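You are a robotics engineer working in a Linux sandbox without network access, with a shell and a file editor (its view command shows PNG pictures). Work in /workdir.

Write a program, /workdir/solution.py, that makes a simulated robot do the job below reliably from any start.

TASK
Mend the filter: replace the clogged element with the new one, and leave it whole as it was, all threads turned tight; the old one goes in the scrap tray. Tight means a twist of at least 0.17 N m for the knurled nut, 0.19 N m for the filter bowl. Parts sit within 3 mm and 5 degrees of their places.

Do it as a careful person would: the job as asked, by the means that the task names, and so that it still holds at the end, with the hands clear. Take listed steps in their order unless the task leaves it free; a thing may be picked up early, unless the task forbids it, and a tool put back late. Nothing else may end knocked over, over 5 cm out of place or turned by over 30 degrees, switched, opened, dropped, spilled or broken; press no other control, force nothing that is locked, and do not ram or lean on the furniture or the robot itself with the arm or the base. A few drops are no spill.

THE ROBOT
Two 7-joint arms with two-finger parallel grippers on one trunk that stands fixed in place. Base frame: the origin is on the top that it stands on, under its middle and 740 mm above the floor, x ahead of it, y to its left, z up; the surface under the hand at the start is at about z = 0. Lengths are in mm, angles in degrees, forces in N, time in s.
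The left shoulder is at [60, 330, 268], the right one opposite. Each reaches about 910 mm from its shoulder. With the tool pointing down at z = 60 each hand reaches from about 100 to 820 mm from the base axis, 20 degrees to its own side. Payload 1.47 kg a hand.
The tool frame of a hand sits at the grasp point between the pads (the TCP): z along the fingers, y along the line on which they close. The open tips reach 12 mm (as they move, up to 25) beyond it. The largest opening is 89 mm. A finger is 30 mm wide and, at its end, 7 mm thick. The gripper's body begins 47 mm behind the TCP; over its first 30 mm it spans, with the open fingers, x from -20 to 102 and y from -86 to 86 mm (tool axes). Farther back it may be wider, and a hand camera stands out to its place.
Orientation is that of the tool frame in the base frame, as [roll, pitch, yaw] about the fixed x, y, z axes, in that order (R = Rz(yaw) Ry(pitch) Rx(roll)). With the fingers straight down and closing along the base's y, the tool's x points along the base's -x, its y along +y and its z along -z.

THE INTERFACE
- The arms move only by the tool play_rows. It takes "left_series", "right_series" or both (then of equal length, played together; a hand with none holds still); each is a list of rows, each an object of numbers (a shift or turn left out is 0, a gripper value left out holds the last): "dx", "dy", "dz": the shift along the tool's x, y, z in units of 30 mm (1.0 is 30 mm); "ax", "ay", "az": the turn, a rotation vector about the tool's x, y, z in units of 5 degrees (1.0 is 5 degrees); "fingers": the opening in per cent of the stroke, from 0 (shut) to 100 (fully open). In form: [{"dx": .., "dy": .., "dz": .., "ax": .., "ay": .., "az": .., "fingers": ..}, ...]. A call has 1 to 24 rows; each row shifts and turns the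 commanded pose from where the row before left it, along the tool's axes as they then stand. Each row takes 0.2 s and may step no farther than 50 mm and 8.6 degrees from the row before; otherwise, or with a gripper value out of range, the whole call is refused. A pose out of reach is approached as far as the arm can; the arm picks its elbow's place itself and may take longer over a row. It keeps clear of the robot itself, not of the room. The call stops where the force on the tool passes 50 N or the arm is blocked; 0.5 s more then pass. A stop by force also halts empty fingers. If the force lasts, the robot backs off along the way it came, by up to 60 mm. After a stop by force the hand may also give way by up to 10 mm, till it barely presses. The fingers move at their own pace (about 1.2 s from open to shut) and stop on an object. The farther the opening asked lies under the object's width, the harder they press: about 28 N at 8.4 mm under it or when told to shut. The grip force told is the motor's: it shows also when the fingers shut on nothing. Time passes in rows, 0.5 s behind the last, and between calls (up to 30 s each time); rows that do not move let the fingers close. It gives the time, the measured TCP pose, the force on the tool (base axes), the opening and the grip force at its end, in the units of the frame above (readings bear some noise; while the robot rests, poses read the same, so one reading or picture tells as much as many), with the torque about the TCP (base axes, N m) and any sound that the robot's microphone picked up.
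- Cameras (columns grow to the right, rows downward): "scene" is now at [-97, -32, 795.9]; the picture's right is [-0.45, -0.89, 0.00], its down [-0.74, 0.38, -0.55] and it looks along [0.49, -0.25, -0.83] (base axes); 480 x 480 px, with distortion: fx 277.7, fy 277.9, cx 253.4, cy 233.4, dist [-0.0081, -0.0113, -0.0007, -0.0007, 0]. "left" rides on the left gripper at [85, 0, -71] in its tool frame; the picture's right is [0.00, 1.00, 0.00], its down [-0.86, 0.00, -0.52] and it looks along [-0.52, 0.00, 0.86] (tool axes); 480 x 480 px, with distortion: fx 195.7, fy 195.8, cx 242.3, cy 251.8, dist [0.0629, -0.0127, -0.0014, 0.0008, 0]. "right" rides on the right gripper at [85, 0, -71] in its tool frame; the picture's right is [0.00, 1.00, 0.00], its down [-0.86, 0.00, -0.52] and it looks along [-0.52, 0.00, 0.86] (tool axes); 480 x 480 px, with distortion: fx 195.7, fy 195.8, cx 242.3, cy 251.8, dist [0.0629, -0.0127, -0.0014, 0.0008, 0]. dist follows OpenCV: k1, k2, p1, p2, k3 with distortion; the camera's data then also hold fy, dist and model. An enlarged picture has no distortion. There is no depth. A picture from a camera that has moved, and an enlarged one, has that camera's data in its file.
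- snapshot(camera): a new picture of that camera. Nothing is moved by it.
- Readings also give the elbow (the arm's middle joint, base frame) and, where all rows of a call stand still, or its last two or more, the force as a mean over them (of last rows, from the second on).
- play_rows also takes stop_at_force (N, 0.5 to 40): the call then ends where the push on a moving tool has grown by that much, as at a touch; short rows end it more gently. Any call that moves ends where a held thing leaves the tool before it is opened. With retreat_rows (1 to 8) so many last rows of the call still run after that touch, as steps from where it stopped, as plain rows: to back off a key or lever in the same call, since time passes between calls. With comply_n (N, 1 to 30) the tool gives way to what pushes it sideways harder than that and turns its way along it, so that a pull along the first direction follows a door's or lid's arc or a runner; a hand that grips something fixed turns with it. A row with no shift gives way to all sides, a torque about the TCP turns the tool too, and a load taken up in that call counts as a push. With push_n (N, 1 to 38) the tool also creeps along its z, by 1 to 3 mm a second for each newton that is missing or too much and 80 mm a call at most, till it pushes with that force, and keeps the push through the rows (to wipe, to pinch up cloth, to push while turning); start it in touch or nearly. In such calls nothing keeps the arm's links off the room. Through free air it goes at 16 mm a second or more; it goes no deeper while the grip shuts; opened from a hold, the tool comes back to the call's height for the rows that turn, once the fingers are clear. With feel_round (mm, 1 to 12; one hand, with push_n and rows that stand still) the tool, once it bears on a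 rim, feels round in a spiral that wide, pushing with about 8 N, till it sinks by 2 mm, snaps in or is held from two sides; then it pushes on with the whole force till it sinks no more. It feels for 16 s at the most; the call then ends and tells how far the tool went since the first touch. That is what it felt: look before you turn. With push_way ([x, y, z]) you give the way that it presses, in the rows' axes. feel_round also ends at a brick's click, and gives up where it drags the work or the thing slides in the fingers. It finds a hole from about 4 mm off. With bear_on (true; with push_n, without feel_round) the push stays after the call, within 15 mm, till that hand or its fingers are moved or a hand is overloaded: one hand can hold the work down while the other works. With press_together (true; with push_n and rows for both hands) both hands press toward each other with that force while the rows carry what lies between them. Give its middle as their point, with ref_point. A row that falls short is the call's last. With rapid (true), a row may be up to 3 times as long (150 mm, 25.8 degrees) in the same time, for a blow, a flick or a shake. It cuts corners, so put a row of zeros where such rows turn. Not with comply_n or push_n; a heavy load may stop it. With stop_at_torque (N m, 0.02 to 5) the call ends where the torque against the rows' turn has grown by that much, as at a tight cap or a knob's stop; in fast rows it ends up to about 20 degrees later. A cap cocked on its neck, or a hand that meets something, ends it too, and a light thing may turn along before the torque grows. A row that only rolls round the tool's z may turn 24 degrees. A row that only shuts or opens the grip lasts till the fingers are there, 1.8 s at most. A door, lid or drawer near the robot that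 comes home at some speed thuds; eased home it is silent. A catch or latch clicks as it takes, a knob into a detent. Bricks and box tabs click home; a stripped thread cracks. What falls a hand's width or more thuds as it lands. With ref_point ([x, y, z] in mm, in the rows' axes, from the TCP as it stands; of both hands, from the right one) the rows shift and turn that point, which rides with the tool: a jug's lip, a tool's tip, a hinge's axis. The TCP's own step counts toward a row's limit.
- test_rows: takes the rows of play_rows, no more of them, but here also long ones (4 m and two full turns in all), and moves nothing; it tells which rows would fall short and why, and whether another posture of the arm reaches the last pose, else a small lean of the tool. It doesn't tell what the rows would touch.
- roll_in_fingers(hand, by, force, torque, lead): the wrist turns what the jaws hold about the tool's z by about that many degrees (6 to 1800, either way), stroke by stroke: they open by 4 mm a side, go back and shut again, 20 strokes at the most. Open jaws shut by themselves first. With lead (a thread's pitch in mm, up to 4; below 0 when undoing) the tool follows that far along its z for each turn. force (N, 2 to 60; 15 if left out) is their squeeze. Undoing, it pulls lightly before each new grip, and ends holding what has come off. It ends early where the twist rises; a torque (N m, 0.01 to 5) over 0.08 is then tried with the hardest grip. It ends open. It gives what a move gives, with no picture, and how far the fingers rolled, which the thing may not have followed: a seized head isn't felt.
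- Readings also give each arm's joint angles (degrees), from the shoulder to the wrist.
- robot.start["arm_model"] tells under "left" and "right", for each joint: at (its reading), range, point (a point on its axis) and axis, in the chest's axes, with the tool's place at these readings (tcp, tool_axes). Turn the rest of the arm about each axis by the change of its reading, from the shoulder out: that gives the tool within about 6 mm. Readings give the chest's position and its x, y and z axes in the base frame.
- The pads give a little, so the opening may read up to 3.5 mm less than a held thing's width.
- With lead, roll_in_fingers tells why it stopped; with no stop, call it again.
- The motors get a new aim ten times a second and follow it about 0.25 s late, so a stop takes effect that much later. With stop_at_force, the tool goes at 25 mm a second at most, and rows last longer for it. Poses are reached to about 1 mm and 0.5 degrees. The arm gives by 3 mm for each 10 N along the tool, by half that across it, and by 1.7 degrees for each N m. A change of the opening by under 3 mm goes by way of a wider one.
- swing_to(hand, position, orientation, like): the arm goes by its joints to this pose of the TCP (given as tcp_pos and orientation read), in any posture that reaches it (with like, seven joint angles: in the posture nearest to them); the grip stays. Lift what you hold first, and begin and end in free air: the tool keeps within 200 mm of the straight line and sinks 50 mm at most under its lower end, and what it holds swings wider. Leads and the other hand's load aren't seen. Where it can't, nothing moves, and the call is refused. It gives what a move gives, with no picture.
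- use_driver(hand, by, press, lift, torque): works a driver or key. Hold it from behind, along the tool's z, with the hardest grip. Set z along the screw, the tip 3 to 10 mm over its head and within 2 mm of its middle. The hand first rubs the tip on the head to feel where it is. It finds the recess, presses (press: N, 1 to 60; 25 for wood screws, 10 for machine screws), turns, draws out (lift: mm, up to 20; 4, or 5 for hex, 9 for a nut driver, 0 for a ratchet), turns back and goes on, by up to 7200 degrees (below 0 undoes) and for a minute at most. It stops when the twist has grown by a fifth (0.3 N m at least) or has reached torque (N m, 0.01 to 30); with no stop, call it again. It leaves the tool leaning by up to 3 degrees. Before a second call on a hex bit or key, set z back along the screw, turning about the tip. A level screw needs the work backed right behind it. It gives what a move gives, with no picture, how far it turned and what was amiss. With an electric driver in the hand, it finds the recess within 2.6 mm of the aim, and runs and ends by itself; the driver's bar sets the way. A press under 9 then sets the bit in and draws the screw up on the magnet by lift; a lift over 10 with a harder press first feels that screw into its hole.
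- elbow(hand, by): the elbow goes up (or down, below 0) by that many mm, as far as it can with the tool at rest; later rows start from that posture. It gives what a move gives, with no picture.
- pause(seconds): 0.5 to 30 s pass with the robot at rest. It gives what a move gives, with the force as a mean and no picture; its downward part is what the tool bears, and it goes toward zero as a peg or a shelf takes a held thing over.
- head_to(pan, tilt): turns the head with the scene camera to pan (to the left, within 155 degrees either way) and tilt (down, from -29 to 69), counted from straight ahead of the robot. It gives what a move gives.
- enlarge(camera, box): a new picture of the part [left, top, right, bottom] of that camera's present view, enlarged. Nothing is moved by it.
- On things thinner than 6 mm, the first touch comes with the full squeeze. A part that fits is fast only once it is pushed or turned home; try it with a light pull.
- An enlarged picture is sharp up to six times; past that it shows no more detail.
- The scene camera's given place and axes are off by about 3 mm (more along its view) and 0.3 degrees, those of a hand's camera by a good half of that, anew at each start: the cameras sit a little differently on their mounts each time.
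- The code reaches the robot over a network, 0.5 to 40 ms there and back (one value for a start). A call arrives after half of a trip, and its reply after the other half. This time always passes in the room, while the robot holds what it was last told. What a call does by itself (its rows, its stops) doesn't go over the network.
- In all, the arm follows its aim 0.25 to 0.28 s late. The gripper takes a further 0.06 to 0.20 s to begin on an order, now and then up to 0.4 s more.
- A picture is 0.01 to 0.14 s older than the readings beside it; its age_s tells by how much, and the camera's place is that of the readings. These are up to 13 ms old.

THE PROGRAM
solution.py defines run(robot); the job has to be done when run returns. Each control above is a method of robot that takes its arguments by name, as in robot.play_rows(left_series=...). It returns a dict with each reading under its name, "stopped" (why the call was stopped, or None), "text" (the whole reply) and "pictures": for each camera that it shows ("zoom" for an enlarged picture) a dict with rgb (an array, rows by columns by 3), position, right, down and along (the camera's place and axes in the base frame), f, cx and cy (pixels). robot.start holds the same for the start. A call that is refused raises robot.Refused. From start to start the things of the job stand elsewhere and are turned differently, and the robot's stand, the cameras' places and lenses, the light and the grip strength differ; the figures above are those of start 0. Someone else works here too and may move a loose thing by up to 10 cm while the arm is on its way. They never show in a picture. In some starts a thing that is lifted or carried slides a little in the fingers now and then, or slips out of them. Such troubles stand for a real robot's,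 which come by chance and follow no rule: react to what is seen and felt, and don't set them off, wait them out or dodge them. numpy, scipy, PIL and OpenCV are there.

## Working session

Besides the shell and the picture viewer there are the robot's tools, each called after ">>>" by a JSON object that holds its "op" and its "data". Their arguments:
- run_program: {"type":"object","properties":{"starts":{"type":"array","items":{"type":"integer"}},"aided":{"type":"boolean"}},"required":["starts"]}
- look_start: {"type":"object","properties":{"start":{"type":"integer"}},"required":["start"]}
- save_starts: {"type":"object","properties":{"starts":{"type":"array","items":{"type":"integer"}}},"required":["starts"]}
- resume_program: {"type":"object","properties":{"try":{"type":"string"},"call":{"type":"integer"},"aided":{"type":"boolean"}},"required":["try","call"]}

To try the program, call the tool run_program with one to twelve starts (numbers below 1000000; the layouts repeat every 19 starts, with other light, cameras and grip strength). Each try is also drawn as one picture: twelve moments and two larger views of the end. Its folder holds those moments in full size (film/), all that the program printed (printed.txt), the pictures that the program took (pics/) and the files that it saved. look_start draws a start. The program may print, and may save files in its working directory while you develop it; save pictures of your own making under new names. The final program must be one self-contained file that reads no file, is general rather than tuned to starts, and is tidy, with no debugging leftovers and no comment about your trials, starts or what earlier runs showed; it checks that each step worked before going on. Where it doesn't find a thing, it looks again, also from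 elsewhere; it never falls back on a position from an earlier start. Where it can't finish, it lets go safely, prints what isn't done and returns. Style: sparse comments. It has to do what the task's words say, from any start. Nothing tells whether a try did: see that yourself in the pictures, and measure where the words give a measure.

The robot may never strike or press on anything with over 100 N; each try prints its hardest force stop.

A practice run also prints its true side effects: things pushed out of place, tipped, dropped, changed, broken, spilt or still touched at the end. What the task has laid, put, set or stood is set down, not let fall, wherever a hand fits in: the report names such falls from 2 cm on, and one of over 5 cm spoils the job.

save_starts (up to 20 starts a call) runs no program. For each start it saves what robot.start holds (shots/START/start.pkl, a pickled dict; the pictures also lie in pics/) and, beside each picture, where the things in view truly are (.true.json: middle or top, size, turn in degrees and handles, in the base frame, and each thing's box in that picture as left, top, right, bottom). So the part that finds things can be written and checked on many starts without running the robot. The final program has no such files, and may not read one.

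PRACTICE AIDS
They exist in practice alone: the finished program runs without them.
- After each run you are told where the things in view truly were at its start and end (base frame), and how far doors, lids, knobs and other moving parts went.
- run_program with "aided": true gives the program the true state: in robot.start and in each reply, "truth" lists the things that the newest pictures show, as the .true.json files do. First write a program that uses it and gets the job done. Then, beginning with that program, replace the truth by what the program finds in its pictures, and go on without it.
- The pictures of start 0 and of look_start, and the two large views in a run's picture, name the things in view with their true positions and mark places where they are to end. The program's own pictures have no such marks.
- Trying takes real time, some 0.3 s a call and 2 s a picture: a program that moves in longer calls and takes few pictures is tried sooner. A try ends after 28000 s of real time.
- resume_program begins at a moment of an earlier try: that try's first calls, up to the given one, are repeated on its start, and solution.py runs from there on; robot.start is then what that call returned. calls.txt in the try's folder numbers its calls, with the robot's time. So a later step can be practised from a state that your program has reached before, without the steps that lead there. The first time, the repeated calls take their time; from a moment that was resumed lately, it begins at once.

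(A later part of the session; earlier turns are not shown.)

```bash
cd /workdir && ls && cat mk.sh && wc -l src/*.py && cat src/a_vision.py
```

```text
__pycache__
cam.py
e1.py
e2.py
e3.py
exp.py
holds.py
k2.py
k3.py
k4.py
k5.py
k6.py
k7.py
kin.py
lg.py
lib0.py
mk.sh
mont.py
pics
pm.py
post.py
resume_head.py
runs
shots
solution.py
solution_015.py
src
src_015
start0
t1.py
t2.py
t3.py
t4.py
t5.py
tq.py
truths.py
#!/bin/bash
cd /workdir
if [ "$1" = final ]; then cat src/a_vision.py src/b_arm.py src/c_job.py > solution.py; else cat src/a_vision.py src/b_arm.py src/c_job.py src/z_debug.py > solution.py; fi
python -m py_compile solution.py && wc -l solution.py
  374 src/a_vision.py
  245 src/b_arm.py
  557 src/c_job.py
   59 src/z_debug.py
 1235 total
"""Replace the element of the filter, with the right arm and the camera on its hand."""
from collections import namedtuple
from functools import partial

import cv2
import numpy as np
from scipy import ndimage
from scipy.optimize import least_squares
from scipy.spatial.transform import Rotation

X, Y, UP = np.eye(3)
LEVEL = np.array([X, Y])

# seat: height of the part's foot in the whole filter; bite: how far the finger tips reach below its top;
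# circles: radius, height and facing (1 up, -1 down, 0 seen from both sides) of its round edges.
Kind = namedtuple("Kind", "name radius height colour seat bite circles")
BOWL = Kind("filter bowl", 28.0, 86.0, "dark", 34.0, 38.0,
            ((29.0, 1.0, -1), (24.5, 1.0, -1), (28.5, 18.0, 0), (24.5, 18.0, 1), (26.5, 85.0, 0)))
NUT = Kind("knurled nut", 12.4, 15.0, "brass", 93.0, 12.0, ((12.4, 4.0, -1), (12.25, 14.7, 1), (3.5, 14.7, 1)))
DISC = Kind("blue end disc", 18.5, 9.0, "blue", 84.0, 7.5,
            ((18.5, 0.7, -1), (4.0, 0.0, -1), (18.25, 9.0, 1), (4.0, 9.0, 1)))
OLD = Kind("clogged element", 18.0, 50.0, "dark", 34.0, 24.0,
           ((18.0, 0.0, -1), (10.0, 0.0, -1), (18.0, 50.0, 1), (10.0, 50.0, 1)))
NEW = OLD._replace(name="new element")
TRAY_SIZE, TRAY_HEIGHT, TRAY_FLOOR = (120.0, 90.0), 30.0, 4.0
BLOCK_HEIGHT, ROD_TOP = 34.0, 104.0
FINGER_ROW = 282

Pose = namedtuple("Pose", "foot axis")


def unit(v):
    return v / np.linalg.norm(v, axis=-1, keepdims=True)


def heading(degrees):
    return np.array([np.cos(np.radians(degrees)), np.sin(np.radians(degrees)), 0.0])


def bearing(v):
    return np.degrees(np.arctan2(v[1], v[0]))


def at(xy, z):
    return np.array([xy[0], xy[1], z], float)


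def apart(a, b):
    return np.linalg.norm(np.asarray(a)[..., :2] - np.asarray(b)[..., :2], axis=-1)


def middle(kind, pose):
    return pose.foot + kind.height / 2 * pose.axis


def is_lying(pose):
    return abs(pose.axis[2]) < 0.7


def score_of(fit):
    return fit[1]


def ring(radius, count=12):
    return radius * np.array([heading(a) for a in np.arange(count) * 360 / count])


def lattice(span, step):
    ticks = np.arange(-span, span + 0.01, step)
    return np.stack(np.meshgrid(ticks, ticks), -1).reshape(-1, 2)


def sample(image, uv):
    flat = np.nan_to_num(uv, nan=-9.0).reshape(-1, 2)
    return ndimage.map_coordinates(image, flat.T[::-1], order=1).reshape(uv.shape[:-1])


def ramp(value, low, high):
    return np.clip((value - low) / (high - low), 0, 1)


class Camera:
    """A camera's lens and place; mount corrects the place, in mm along the camera's axes."""

    def __init__(self, picture, mount=np.zeros(3)):
        self.focal = np.array([picture["f"], picture.get("fy", picture["f"])])
        self.centre = np.array([picture["cx"], picture["cy"]])
        self.dist = np.asarray(picture.get("dist", np.zeros(5)), float)
        self.axes = np.array([picture[k] for k in ("right", "down", "along")], float)
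        self.eye = np.asarray(picture["position"], float) + mount @ self.axes
        self.size = picture["rgb"].shape[0]

    def project(self, points):
        local = (points - self.eye) @ self.axes.T
        depth = np.where(local[..., 2] > 10, local[..., 2], np.nan)
        x, y = local[..., 0] / depth, local[..., 1] / depth
        k1, k2, p1, p2, k3 = self.dist
        r2 = x * x + y * y
        gain = np.where(r2 < 3.5, 1 + r2 * (k1 + r2 * (k2 + r2 * k3)), np.nan)
        return self.centre + self.focal * np.stack([x * gain + 2 * p1 * x * y + p2 * (r2 + 2 * x * x),
                                                    y * gain + p1 * (r2 + 2 * y * y) + 2 * p2 * x * y], -1)

    def on_level(self, uv, z):
        """The points at height z that these pixels show."""
        flat = ((np.asarray(uv, float) - self.centre) / self.focal).reshape(-1, 1, 2)
        rays = np.c_[cv2.undistortPoints(flat, np.eye(3), self.dist)[:, 0], np.ones(len(flat))] @ self.axes
        return self.eye + rays * (z - self.eye[2]) / np.minimum(rays[:, 2:], -1e-3)

    def scale(self, point):
        """Pixels for each mm at that point."""
        return self.focal[0] / max((point - self.eye) @ self.axes[2], 10)

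    def contour(self, points, tangents):
        uv = self.project(points)
        along = unit(self.project(points + 0.1 * tangents) - uv + 1e-9)
        return uv, np.nan_to_num(along[..., ::-1] * [1, -1])


class View(Camera):
    """A picture with the colour and edge maps that the finders use."""

    def __init__(self, picture, white=None, mount=np.zeros(3)):
        super().__init__(picture, mount)
        rgb = cv2.GaussianBlur(picture["rgb"].astype(np.float32), (0, 0), 0.8) + 4
        self.white = np.median(rgb[:FINGER_ROW].reshape(-1, 3), axis=0) if white is None else white
        rgb = (rgb / self.white).astype(np.float32)
        rgb /= np.percentile(rgb[:FINGER_ROW].mean(2), 70)
        light = rgb.mean(2)
        red, green, blue = np.log(rgb).transpose(2, 0, 1)
        tint = np.maximum(abs(red - green), abs(blue - green))
        self.colour = {
            "light": light,
            "blue": ramp(blue - red, 0.25, 0.6) * ramp(green - red, 0.0, 0.15),
            "brass": ramp(green - blue, 0.15, 0.4) * ramp(red - green, -0.1, 0.0) * ramp(red - green, 0.7, 0.5),
            "red": ramp(red - green, 0.45, 0.7),
            "dark": ramp(light, 0.68, 0.48) * ramp(tint, 0.45, 0.3),
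        }
        soft = cv2.GaussianBlur(np.sqrt(rgb), (0, 0), 0.7)
        gx, gy = (cv2.Sobel(soft, cv2.CV_32F, i, 1 - i) / 8 for i in (1, 0))
        self.xx, self.xy, self.yy = (gx * gx).mean(2), (gx * gy).mean(2), (gy * gy).mean(2)
        slope = np.sqrt(self.xx + self.yy)
        grain = max(float(np.percentile(slope, 35)), 0.001)
        self.colour["plain"] = ((slope < 2.5 * grain + 0.005) & (light > 0.5)).astype(float)
        self.colour["plain"][FINGER_ROW:] = 0
        total = self.xx + self.yy + (2.5 * grain + 0.002) ** 2
        self.cos2, self.sin2 = (self.xx - self.yy) / total, 2 * self.xy / total

    def read(self, colour, points):
        return sample(self.colour[colour], self.project(points))

    def agreement(self, uv, normals):
        """How well the picture's edges run along a contour, from -1 to 1 for each point."""
        nx, ny = normals[..., 0], normals[..., 1]
        return sample(self.cos2, uv) * (nx * nx - ny * ny) + sample(self.sin2, uv) * 2 * nx * ny

    def nearest_edges(self, uv, normals, reach):
        steps = np.arange(-reach, reach + 0.01, 0.25)
        line = uv[:, None] + steps[:, None] * normals[:, None]
        nx, ny = normals.T[:, :, None]
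        across = np.sqrt(abs(sample(self.xx, line) * nx * nx + 2 * sample(self.xy, line) * nx * ny
                             + sample(self.yy, line) * ny * ny))
        best = np.argmax(across * (1 - 0.3 * (steps / reach) ** 2), axis=1)
        found = line[np.arange(len(uv)), best]
        weight = np.clip(self.agreement(found, normals), 0, 1) ** 2
        weight[(best == 0) | (best == len(steps) - 1) | np.isnan(found).any(1)] = 0
        return np.nan_to_num(found), weight

    def blobs(self, colour, least=6):
        """The pixels of each patch of that colour ahead of the fingers."""
        labels, count = ndimage.label(self.colour[colour][:FINGER_ROW] > 0.5)
        patches = (np.argwhere(labels == i + 1)[:, ::-1] for i in range(count))
        return [patch for patch in patches if len(patch) >= least]


def sideways(pose, eye):
    """Unit vectors across the axis: toward the eye, and to its side."""
    to_eye = eye - pose.foot
    toward = unit(to_eye - (to_eye @ pose.axis) * pose.axis + 1e-6)
    return toward, np.cross(pose.axis, toward)


def outline(kind, pose, eye):
    """Points and tangents of the part's edges, and which of them the eye sees."""
    toward, side = sideways(pose, eye)
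    level, distance = (eye - pose.foot) @ pose.axis, (eye - pose.foot) @ toward
    graze = np.arccos(np.clip(kind.radius / max(distance, 1e-6), 0, 0.98))
    points, tangents, shown = [], [], []
    for radius, height, facing in kind.circles:
        count = 40 if radius > 5 else 16
        a = ((np.arange(count) + 0.5) / count * 2 - 1)[:, None] * np.pi
        points.append(pose.foot + height * pose.axis + radius * (np.cos(a) * toward + np.sin(a) * side))
        tangents.append(np.cos(a) * side - np.sin(a) * toward)
        shown.append((abs(a[:, 0]) < graze) & (radius > kind.radius - 1) | (facing * (level - height) >= 0))
    count = int(np.clip(kind.height / 5, 2, 10))
    heights = np.linspace(0.3, 0.85, count)[:, None] * kind.height
    for a in (-graze, graze):
        points.append(pose.foot + heights * pose.axis + kind.radius * (np.cos(a) * toward + np.sin(a) * side))
        tangents.append(np.tile(pose.axis, (count, 1)))
        shown.append(np.full(count, distance > kind.radius))
    return np.vstack(points), np.vstack(tangents), np.concatenate(shown)


def hidden_by(kind, pose, eye, points):
    way = points[:, None] + np.arange(1, 40, 2)[:, None] * unit(eye - points)[:, None] - pose.foot
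    level = way @ pose.axis
    off = np.linalg.norm(way - level[..., None] * pose.axis, axis=-1)
    return ((level > 0) & (level < kind.height) & (off < kind.radius + 0.5)).any(1)


def stack_outline(xy, eye):
    """The edges of the nut and the disc in their seats."""
    nut = Pose(at(xy, NUT.seat), UP)
    a, b = outline(NUT, nut, eye), outline(DISC, Pose(at(xy, DISC.seat), UP), eye)
    return np.vstack([a[0], b[0]]), np.vstack([a[1], b[1]]), np.r_[a[2], b[2] & ~hidden_by(NUT, nut, eye, b[0])]


def edge_scores(view, edges, shifts=np.zeros((1, 3))):
    """How well the edges lie on those of the picture, for each shift."""
    points, tangents, shown = edges
    normals = view.contour(points[shown], tangents[shown])[1]
    return view.agreement(view.project(points[shown] + shifts[:, None]), normals).mean(1)


def fit_edges(view, model, start, spread, reaches=(1.6, 0.9, 0.6)):
    """The values near start for which the edges model(values) fit the picture, and their score."""
    values = start = np.asarray(start, float)
    for reach in reaches:
        points, tangents, shown = model(values)
        uv, normals = view.contour(points, tangents)
        scale = view.scale(points.mean(0))
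        found, weight = view.nearest_edges(uv, normals, max(reach * scale, 1.5))
        weight = np.sqrt(weight) * shown / max(0.15 * scale, 0.5)

        def misfit(v):
            off = ((view.project(model(v)[0]) - found) * normals).sum(1)
            return np.r_[np.nan_to_num(off) * weight, (v - start) / spread]

        values = least_squares(misfit, values, loss="cauchy", x_scale=spread, max_nfev=15).x
    return values, float(edge_scores(view, model(values))[0])


def fit_part(view, kind, pose, ways, span, pivot=UP, swing=(0,)):
    """Fit a part that may be shifted along the ways, by span along the first two, and swung about the pivot."""
    centre = middle(kind, pose)

    def posed(values):
        axis = Rotation.from_rotvec(values[0] * pivot, degrees=True).apply(pose.axis)
        return Pose(centre + values[1:] @ ways - kind.height / 2 * axis, axis)

    steps = lattice(span, max(0.5, 1.3 / view.scale(centre)))
    steps = np.pad(steps, ((0, 0), (0, len(ways) - 2)))
    scores = np.array([edge_scores(view, outline(kind, posed(np.r_[a, 0 * steps[0]]), view.eye), steps @ ways)
                       for a in swing])
    turn, step = np.unravel_index(np.argmax(scores), scores.shape)
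    values, score = fit_edges(view, lambda v: outline(kind, posed(v), view.eye),
                              np.r_[swing[turn], steps[step]], np.full(len(ways) + 1, 3.0))
    return posed(values), score


def fit_stack(view, xy, span):
    steps = lattice(span, max(0.5, 1.3 / view.scale(at(xy, NUT.seat))))
    best = np.argmax(edge_scores(view, stack_outline(xy, view.eye), steps @ LEVEL))
    return fit_edges(view, lambda v: stack_outline(v, view.eye), xy[:2] + steps[best], np.array([3.0, 3.0]))


def coloured_points(kind, pose, eye):
    """Points at which the eye sees the part's own colour."""
    toward, side = sideways(pose, eye)
    level = (eye - pose.foot) @ pose.axis
    circle = ring(1)[:, :2] @ np.array([toward, side])
    front = circle[[-2, -1, 0, 1, 2]]
    if kind is BOWL:
        return pose.foot + np.vstack([27 * circle + 12 * pose.axis, 28 * front + 8 * pose.axis])
    if 0 < level < kind.height:
        return pose.foot + np.vstack([kind.radius * front + h * pose.axis for h in (2.5, kind.height - 2.5)])
    return pose.foot + 0.76 * kind.radius * circle + (kind.height if level > 0 else 0) * pose.axis


def looks_like(view, kind, pose):
    """Whether the colours are the part's own; the two elements differ in the shade of their pleats."""
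    own = coloured_points(kind, pose, view.eye)
    if kind in (OLD, NEW):
        front = ring(1, 36)[np.arange(-4, 5), :2] @ np.array(sideways(pose, view.eye))
        walls = [pose.foot + np.vstack([radius * front + h * pose.axis for h in heights])
                 for radius, heights in ((17, range(10, 41, 5)), (-10, range(30, 45, 3)))]
        pleats = max(np.median(view.read("light", wall)) for wall in walls)
        if (pleats > 1.5 * np.median(view.read("light", own))) != (kind is NEW):
            return False
    return view.read(kind.colour, own).mean() > 0.25


def fit_resting(view, kind, pose, span):
    pose, score = fit_part(view, kind, pose, LEVEL, span, UP, range(-9, 10, 3) if is_lying(pose) else (0,))
    return pose, score * looks_like(view, kind, pose)


def resting_poses(kind, centre, floor):
    """A part with its middle over centre: upright, lying every way, and upside down where that differs."""
    sided = kind in (BOWL, NUT)
    lying = [Pose(at(centre, floor + kind.radius) - kind.height / 2 * heading(a), heading(a))
             for a in range(0, 360 if sided else 180, 12)]
    return [[Pose(at(centre, floor), UP)], lying] + [[Pose(at(centre, floor + kind.height), -UP)]] * sided


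def guess_part(view, kind, floor_at):
    """Rough poses of the part in a wide picture, with their scores, the likeliest first."""
    def best_shift(pose):
        colour = view.read(kind.colour, coloured_points(kind, pose, view.eye) + steps[:, None]).mean(1)
        likely = np.argsort(-colour)[:150]
        scores = edge_scores(view, outline(kind, pose, view.eye), steps[likely]) * np.minimum(2 * colour[likely], 1)
        return Pose(pose.foot + steps[likely[np.argmax(scores)]], pose.axis), scores.max()

    guesses = []
    for patch in view.blobs(kind.colour):
        centre = view.on_level(patch.mean(0), min(kind.height / 2, 25))[0]
        area = len(patch) / (view.scale(centre) * 2 * kind.radius) ** 2
        if 0.05 < area < 5 and floor_at(centre) is not None:
            steps = lattice(4 + min(kind.height, 60) * 0.6, max(1.5, 1.5 / view.scale(centre))) @ LEVEL
            guesses += [max(map(best_shift, poses), key=score_of)
                        for poses in resting_poses(kind, centre, floor_at(centre))]
    return sorted(guesses, key=score_of, reverse=True)


def guess_filter(views):
    """Places where the views show brass over blue over dark at the filter's heights, the likeliest first."""
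    places = lattice(400, 3) @ LEVEL + [300, -200, 0]
    places = places[places[:, 0] > 50]
    score = np.zeros(len(places))
    for view in views:
        brass, blue, dark = (view.read(colour, places[:, None] + ring(radius) + z * UP).mean(1) for
                             colour, radius, z in (("brass", 9, 106), ("blue", 17, 89), ("dark", 27, 46)))
        score += np.cbrt((brass + 0.05) * (blue + 0.02) * (dark + 0.05))
    guesses = []
    for _ in range(3):
        guesses.append(places[np.argmax(score), :2])
        score[apart(places, guesses[-1]) < 40] = 0
    return guesses


def find_tray(view):
    """The middle of the red tray, if the whole of it shows."""
    for patch in sorted(view.blobs("red", 100), key=len, reverse=True):
        rim = view.on_level(cv2.convexHull(patch.astype(np.int32))[:, 0], TRAY_HEIGHT)
        centre, sides, _ = cv2.minAreaRect(rim[:, :2].astype(np.float32))
        if np.allclose(sorted(sides, reverse=True), TRAY_SIZE, atol=22):
            return np.array(centre)
    return None


class Bench:
    """A map of the bare bench. What lies beyond it is taken to rise from its edge."""
    STEP, CORNER, SHAPE = 4.0, np.array([-100.0, -800.0]), (320, 230)

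    def __init__(self, views, fixtures):
        rows, columns = np.indices(self.SHAPE)
        self.points = np.dstack([columns * self.STEP + self.CORNER[0], rows * self.STEP + self.CORNER[1], 0 * rows])
        bare = np.zeros(self.SHAPE, bool)
        for view in views:
            labels = ndimage.label(self.depth(view.read("plain", self.points) > 0.5) > 18)[0]
            for xy in fixtures:
                near = np.bincount(labels[apart(self.points, xy) < 160], minlength=labels.max() + 1)
                near[0] = 0
                bare |= self.depth(near[labels] <= max(0.3 * near.max(), 100)) <= 18
        self.room = self.depth(bare)
        for xy in fixtures:
            bare |= apart(self.points, xy) < 65
        self.beyond = self.depth(self.depth(self.depth(~bare) <= 90) <= 90)

    def depth(self, mask):
        return ndimage.distance_transform_edt(np.pad(mask, 1, mode="edge"))[1:-1, 1:-1] * self.STEP

    def read(self, image, points):
        cells = (np.asarray(points)[..., :2] - self.CORNER) / self.STEP
        return sample(image, np.clip(cells, 0, np.array(self.SHAPE[::-1]) - 1))
```

```bash
cd /workdir && cat src/b_arm.py
```

```text
class Setback(Exception):
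    """A step went wrong in a way that another try may mend."""


class Slip(Setback):
    """The held part is gone."""


class Stuck(Exception):
    """The job can't go on."""


def attitude(yaw, lean=0.0):
    """Fingers down, camera toward yaw; a lean lowers the camera's side."""
    return Rotation.from_euler("xyz", [180, 0, yaw], degrees=True) * Rotation.from_euler("y", -lean, degrees=True)


def wrapped(degrees):
    return (degrees + 180) % 360 - 180


def tip_reach(opening):
    """How far the finger tips stand beyond the TCP."""
    return np.sqrt(55 ** 2 - (opening / 2 - 9) ** 2) - 30


def hand_points(opening):
    """Points on the hull of the hand and wrist, in the tool frame."""
    tip, half = tip_reach(opening), opening / 2
    points = [(x, side * (half + out), z) for x in (-15, 0, 15) for side in (-1, 1)
              for out, z in ((0, tip), (8, tip), (16, tip - 18), (24, tip - 35))]
    points += [(x, y, -47) for x in (-20, 10, 40, 70, 102) for y in (-86, -57, -28, 0, 28, 57, 86)]
    points += [(x, y, z) for x, z in ((-45, -95), (120, -95), (-50, -145), (-55, -190), (55, -190), (-65, -250))
               for y in (-50, 0, 50)]
    return np.array(points, float)


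class Chain:
    """An arm's joints, from the robot's own model of them."""

    def __init__(self, model, chest):
        self.rest, self.axes = np.array(model["at"]), unit(np.array(model["axis"]))
        self.points, self.tcp = np.array(model["point"]) + chest, np.array(model["tcp"]) + chest
        self.tool = np.array(model["tool_axes"]).T
        # Keep off the joints' stops, and off the straight shoulder and wrist.
        self.limits = np.array(model["range"], float).T + [[7], [-7]]
        self.limits[1, 1], self.limits[0, 5] = -8, 15

    def frames(self, angles):
        turn, shift, points = np.eye(3), np.zeros(3), []
        for point, spin in zip(self.points, self.axes * np.radians(angles - self.rest)[:, None]):
            points.append(turn @ point + shift)
            turn = turn @ cv2.Rodrigues(spin)[0]
            shift = points[-1] - turn @ point
        return turn @ self.tcp + shift, turn @ self.tool, np.array(points)

    def posture(self, tcp, yaw, lean):
        """Joint angles that keep the right elbow up, in from the wall and off the trunk; and how strained they are."""
        wanted = attitude(yaw, lean).as_matrix()
        azimuth = bearing(tcp - 250 * wanted[:, 2] - self.points[0])
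        inward = heading(azimuth + 90)
        # In rows the elbow follows the wrist's turn by about this much.
        drift = 0.5 * np.clip(azimuth - yaw - 10, -100, 100) * inward

        def misfit(angles):
            place, turn, points = self.frames(angles)
            elbow = points[3] - points[0]
            room = np.array([(elbow - drift)[1], elbow[2] - 150, np.hypot(*points[3, :2]) - 180])
            return np.r_[place - tcp, 200 * (turn - wanted).ravel(),
                         0.01 * ((elbow - drift) @ inward - 135), 0.03 * np.minimum(room, 0)]

        guess = np.clip([azimuth - 50, -35, 50, 140, 20, 70, azimuth - yaw], *(self.limits + [[1], [-1]]))
        found = least_squares(misfit, guess, bounds=self.limits, xtol=1e-4, ftol=1e-4, max_nfev=60)
        return found.x, np.linalg.norm(found.fun)


class Arm:
    """One arm. It keeps the commanded pose, from which the rows count."""
    STROKE = 89.0

    def __init__(self, robot, side):
        self.robot, self.side, self.reply = robot, side, robot.start
        self.chain = Chain(robot.start["arm_model"][side], robot.start["chest position"])
        self.shoulder = at(self.chain.points[0], 0)
        self.holding = False
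        self.take_measured_pose()
        picture = robot.start["pictures"][side]
        back = self.attitude.inv()
        self.lens = {**picture, **{key: back.apply(picture[key]) for key in ("right", "down", "along")},
                     "position": back.apply(picture["position"] - self.position)}

    def reading(self, name):
        return np.array(self.reply[f"{self.side}_{name}"], float)

    @property
    def position(self):
        return self.reading("tcp_pos")

    @property
    def attitude(self):
        return Rotation.from_euler("xyz", self.reading("orientation"), degrees=True)

    @property
    def stopped(self):
        return self.reply["stopped"] or ""

    def to_base(self, pose):
        return Pose(self.position + self.attitude.apply(pose.foot), self.attitude.apply(pose.axis))

    def to_tool(self, pose):
        back = self.attitude.inv()
        return Pose(back.apply(pose.foot - self.position), back.apply(pose.axis))

    def azimuth(self, point):
        return bearing(at(point, 0) - self.shoulder)

    def take_measured_pose(self):
        self.aim, self.turn = self.position, self.attitude
        about = self.azimuth(self.aim) - self.reading("joint angles")[6]
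        self.yaw = about + wrapped(bearing(self.turn.apply(Y)) + 90 - about)
        self.lean = np.degrees(np.arctan2(-self.turn.apply(X)[2], -self.turn.apply(UP)[2]))

    def path(self, target, yaw, lean, point=np.zeros(3), step=35.0, turns=(8.0, 8.0)):
        """Stations (TCP, yaw, lean) on which a point of the tool goes round the shoulder to the target."""
        start = self.aim + self.turn.apply(point), self.yaw, self.lean
        ends = np.array([[self.azimuth(p), apart(p, self.shoulder), p[2], *angles]
                         for p, *angles in (start, (target, yaw, lean))])
        change = abs(ends[1] - ends[0])
        length = np.linalg.norm([np.radians(change[0]) * ends[:, 1].max(), change[1], change[2]])
        count = int(np.ceil(max(1, length / step, np.hypot(*change[3:] / turns) - 0.01)))
        return [(at(self.shoulder + reach * heading(azimuth), z) - attitude(*angles).apply(point), *angles)
                for azimuth, reach, z, *angles in np.linspace(*ends, count + 1)[1:]]

    def rows(self, stations):
        rows, place, turn = [], self.aim, self.turn
        for target, yaw, lean in stations:
            shift = turn.inv().apply(target - place) / 30
            spin = (turn.inv() * attitude(yaw, lean)).as_rotvec(degrees=True) / 5
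            parts = int(np.ceil(max(np.linalg.norm(spin) / 1.7, np.linalg.norm(shift) / 1.6, 1)))
            for _ in range(parts):
                rows.append(dict(zip(("dx", "dy", "dz", "ax", "ay", "az"), (np.r_[shift, spin] / parts).tolist())))
                shift = Rotation.from_rotvec(-5 * spin / parts, degrees=True).apply(shift)
            place, turn = target, attitude(yaw, lean)
        return rows

    def play(self, rows, **options):
        """Play rows; True if they all ran."""
        for i in range(0, len(rows), 24):
            self.reply = self.robot.play_rows(**{f"{self.side}_series": rows[i:i + 24]}, **options)
            if self.stopped or "out of reach" in self.reply["text"]:
                return False
        return True

    def check(self, went_well=True):
        """Raise if the part is lost or the last move was cut short."""
        if not went_well:
            self.take_measured_pose()
        if self.holding and (self.reading("opening") < self.holding - 5 or self.reading("finger_force") < 5
                             or "left the tool" in self.stopped):
            self.open(self.holding + 10)
            raise Slip("the part slipped out of the fingers")
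        if not went_well:
            raise Setback(f"the arm was held up ({self.stopped or 'out of reach'})")

    def move(self, target, yaw=None, lean=None, point=np.zeros(3), step=35.0, **options):
        """Bring a point of the tool to the target by rows; False if a force or torque asked for ended that."""
        yaw, lean = self.yaw if yaw is None else yaw, self.lean if lean is None else lean
        stations = self.path(target, yaw, lean, point, step)
        arrived = self.play(self.rows(stations), **options)
        if arrived:
            self.aim, self.turn, self.yaw, self.lean = stations[-1][0], attitude(yaw, lean), yaw, lean
        elif "row's line" in self.stopped and abs(yaw - self.yaw) + abs(lean - self.lean) < 1:
            way = unit(stations[-1][0] - self.aim)
            self.aim, self.turn = self.aim + way * ((self.position - self.aim) @ way), attitude(yaw, lean)
        else:
            self.take_measured_pose()
        self.check(arrived or "asked" in self.stopped)
        return arrived

    def swing(self, target, yaw, lean=0.0):
        """Go by the joints, in hops so short that the tool stays on its path."""
        turns = 3000 / (30 + max(abs(lean), abs(self.lean))), 20.0
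        for tcp, *angles in self.path(target, yaw, lean, step=130.0, turns=turns):
            self.reply = self.robot.swing_to(hand=self.side, position=tcp.tolist(),
                                             orientation=attitude(*angles).as_euler("xyz", degrees=True).tolist(),
                                             like=self.chain.posture(tcp, *angles)[0].tolist())
            self.aim, self.turn, (self.yaw, self.lean) = tcp, attitude(*angles), angles
            self.check(not self.stopped)

    def can_reach(self, target):
        rows = self.rows(self.path(target, self.yaw, self.lean))
        return "every row is in reach" in self.robot.test_rows(**{f"{self.side}_series": rows})["text"]

    def roll(self, degrees):
        """Turn about the fingers' axis, anticlockwise from above."""
        count = int(np.ceil(abs(degrees) / 23.5))
        if count:
            self.check(self.play([{"az": float(-degrees / count / 5)}] * count))
        self.yaw += degrees
        self.turn = self.turn * Rotation.from_euler("z", -degrees, degrees=True)

    def feel_down(self):
        """Feel round for the hole and push the held part down it."""
        self.play([{}] * 2, push_n=10.0, feel_round=4.0, push_way=self.turn.inv().apply(-UP).tolist())
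        self.take_measured_pose()
        self.check()

    def twist(self, torque, pitch):
        """Screw on what the fingers hold, and let go; True if the twist rose to that torque."""
        self.holding = False
        self.reply = self.robot.roll_in_fingers(hand=self.side, by=60, force=30, torque=torque, lead=pitch)
        self.take_measured_pose()
        return "rose to the torque" in self.stopped

    def open(self, opening):
        self.holding = False
        if not self.play([{"fingers": min(100.0, 100 * opening / self.STROKE)}]):
            self.take_measured_pose()

    def shut(self, width):
        """Close the fingers; True if they stop on a thing of that width."""
        self.play([{"fingers": 0.0}])
        for _ in range(3):
            if self.reading("opening") < width + 1 and self.reading("finger_force") > 12:
                break
            self.play([{}] * 2)
        self.holding = -4 < self.reading("opening") - width < 3 and width
        return bool(self.holding)

    def snapshot(self):
        return self.robot.snapshot(camera=self.side)["pictures"][self.side]

    def zoom(self, points):
        """An enlarged picture that takes in these points."""
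        camera = Camera(self.lens)
        uv = camera.project(self.attitude.inv().apply(points - self.position))
        uv = uv[np.isfinite(uv).all(1)]
        if not len(uv):
            raise Setback("the camera doesn't see that place")
        half = np.clip(np.ptp(uv, axis=0).max() / 2 + 3, 45, camera.size / 2 - 1)
        centre = np.clip((uv.min(0) + uv.max(0)) / 2, half, camera.size - half)
        box = np.r_[centre - half, centre + half].round().astype(int).tolist()
        return self.robot.enlarge(camera=self.side, box=box)["pictures"]["zoom"]
```

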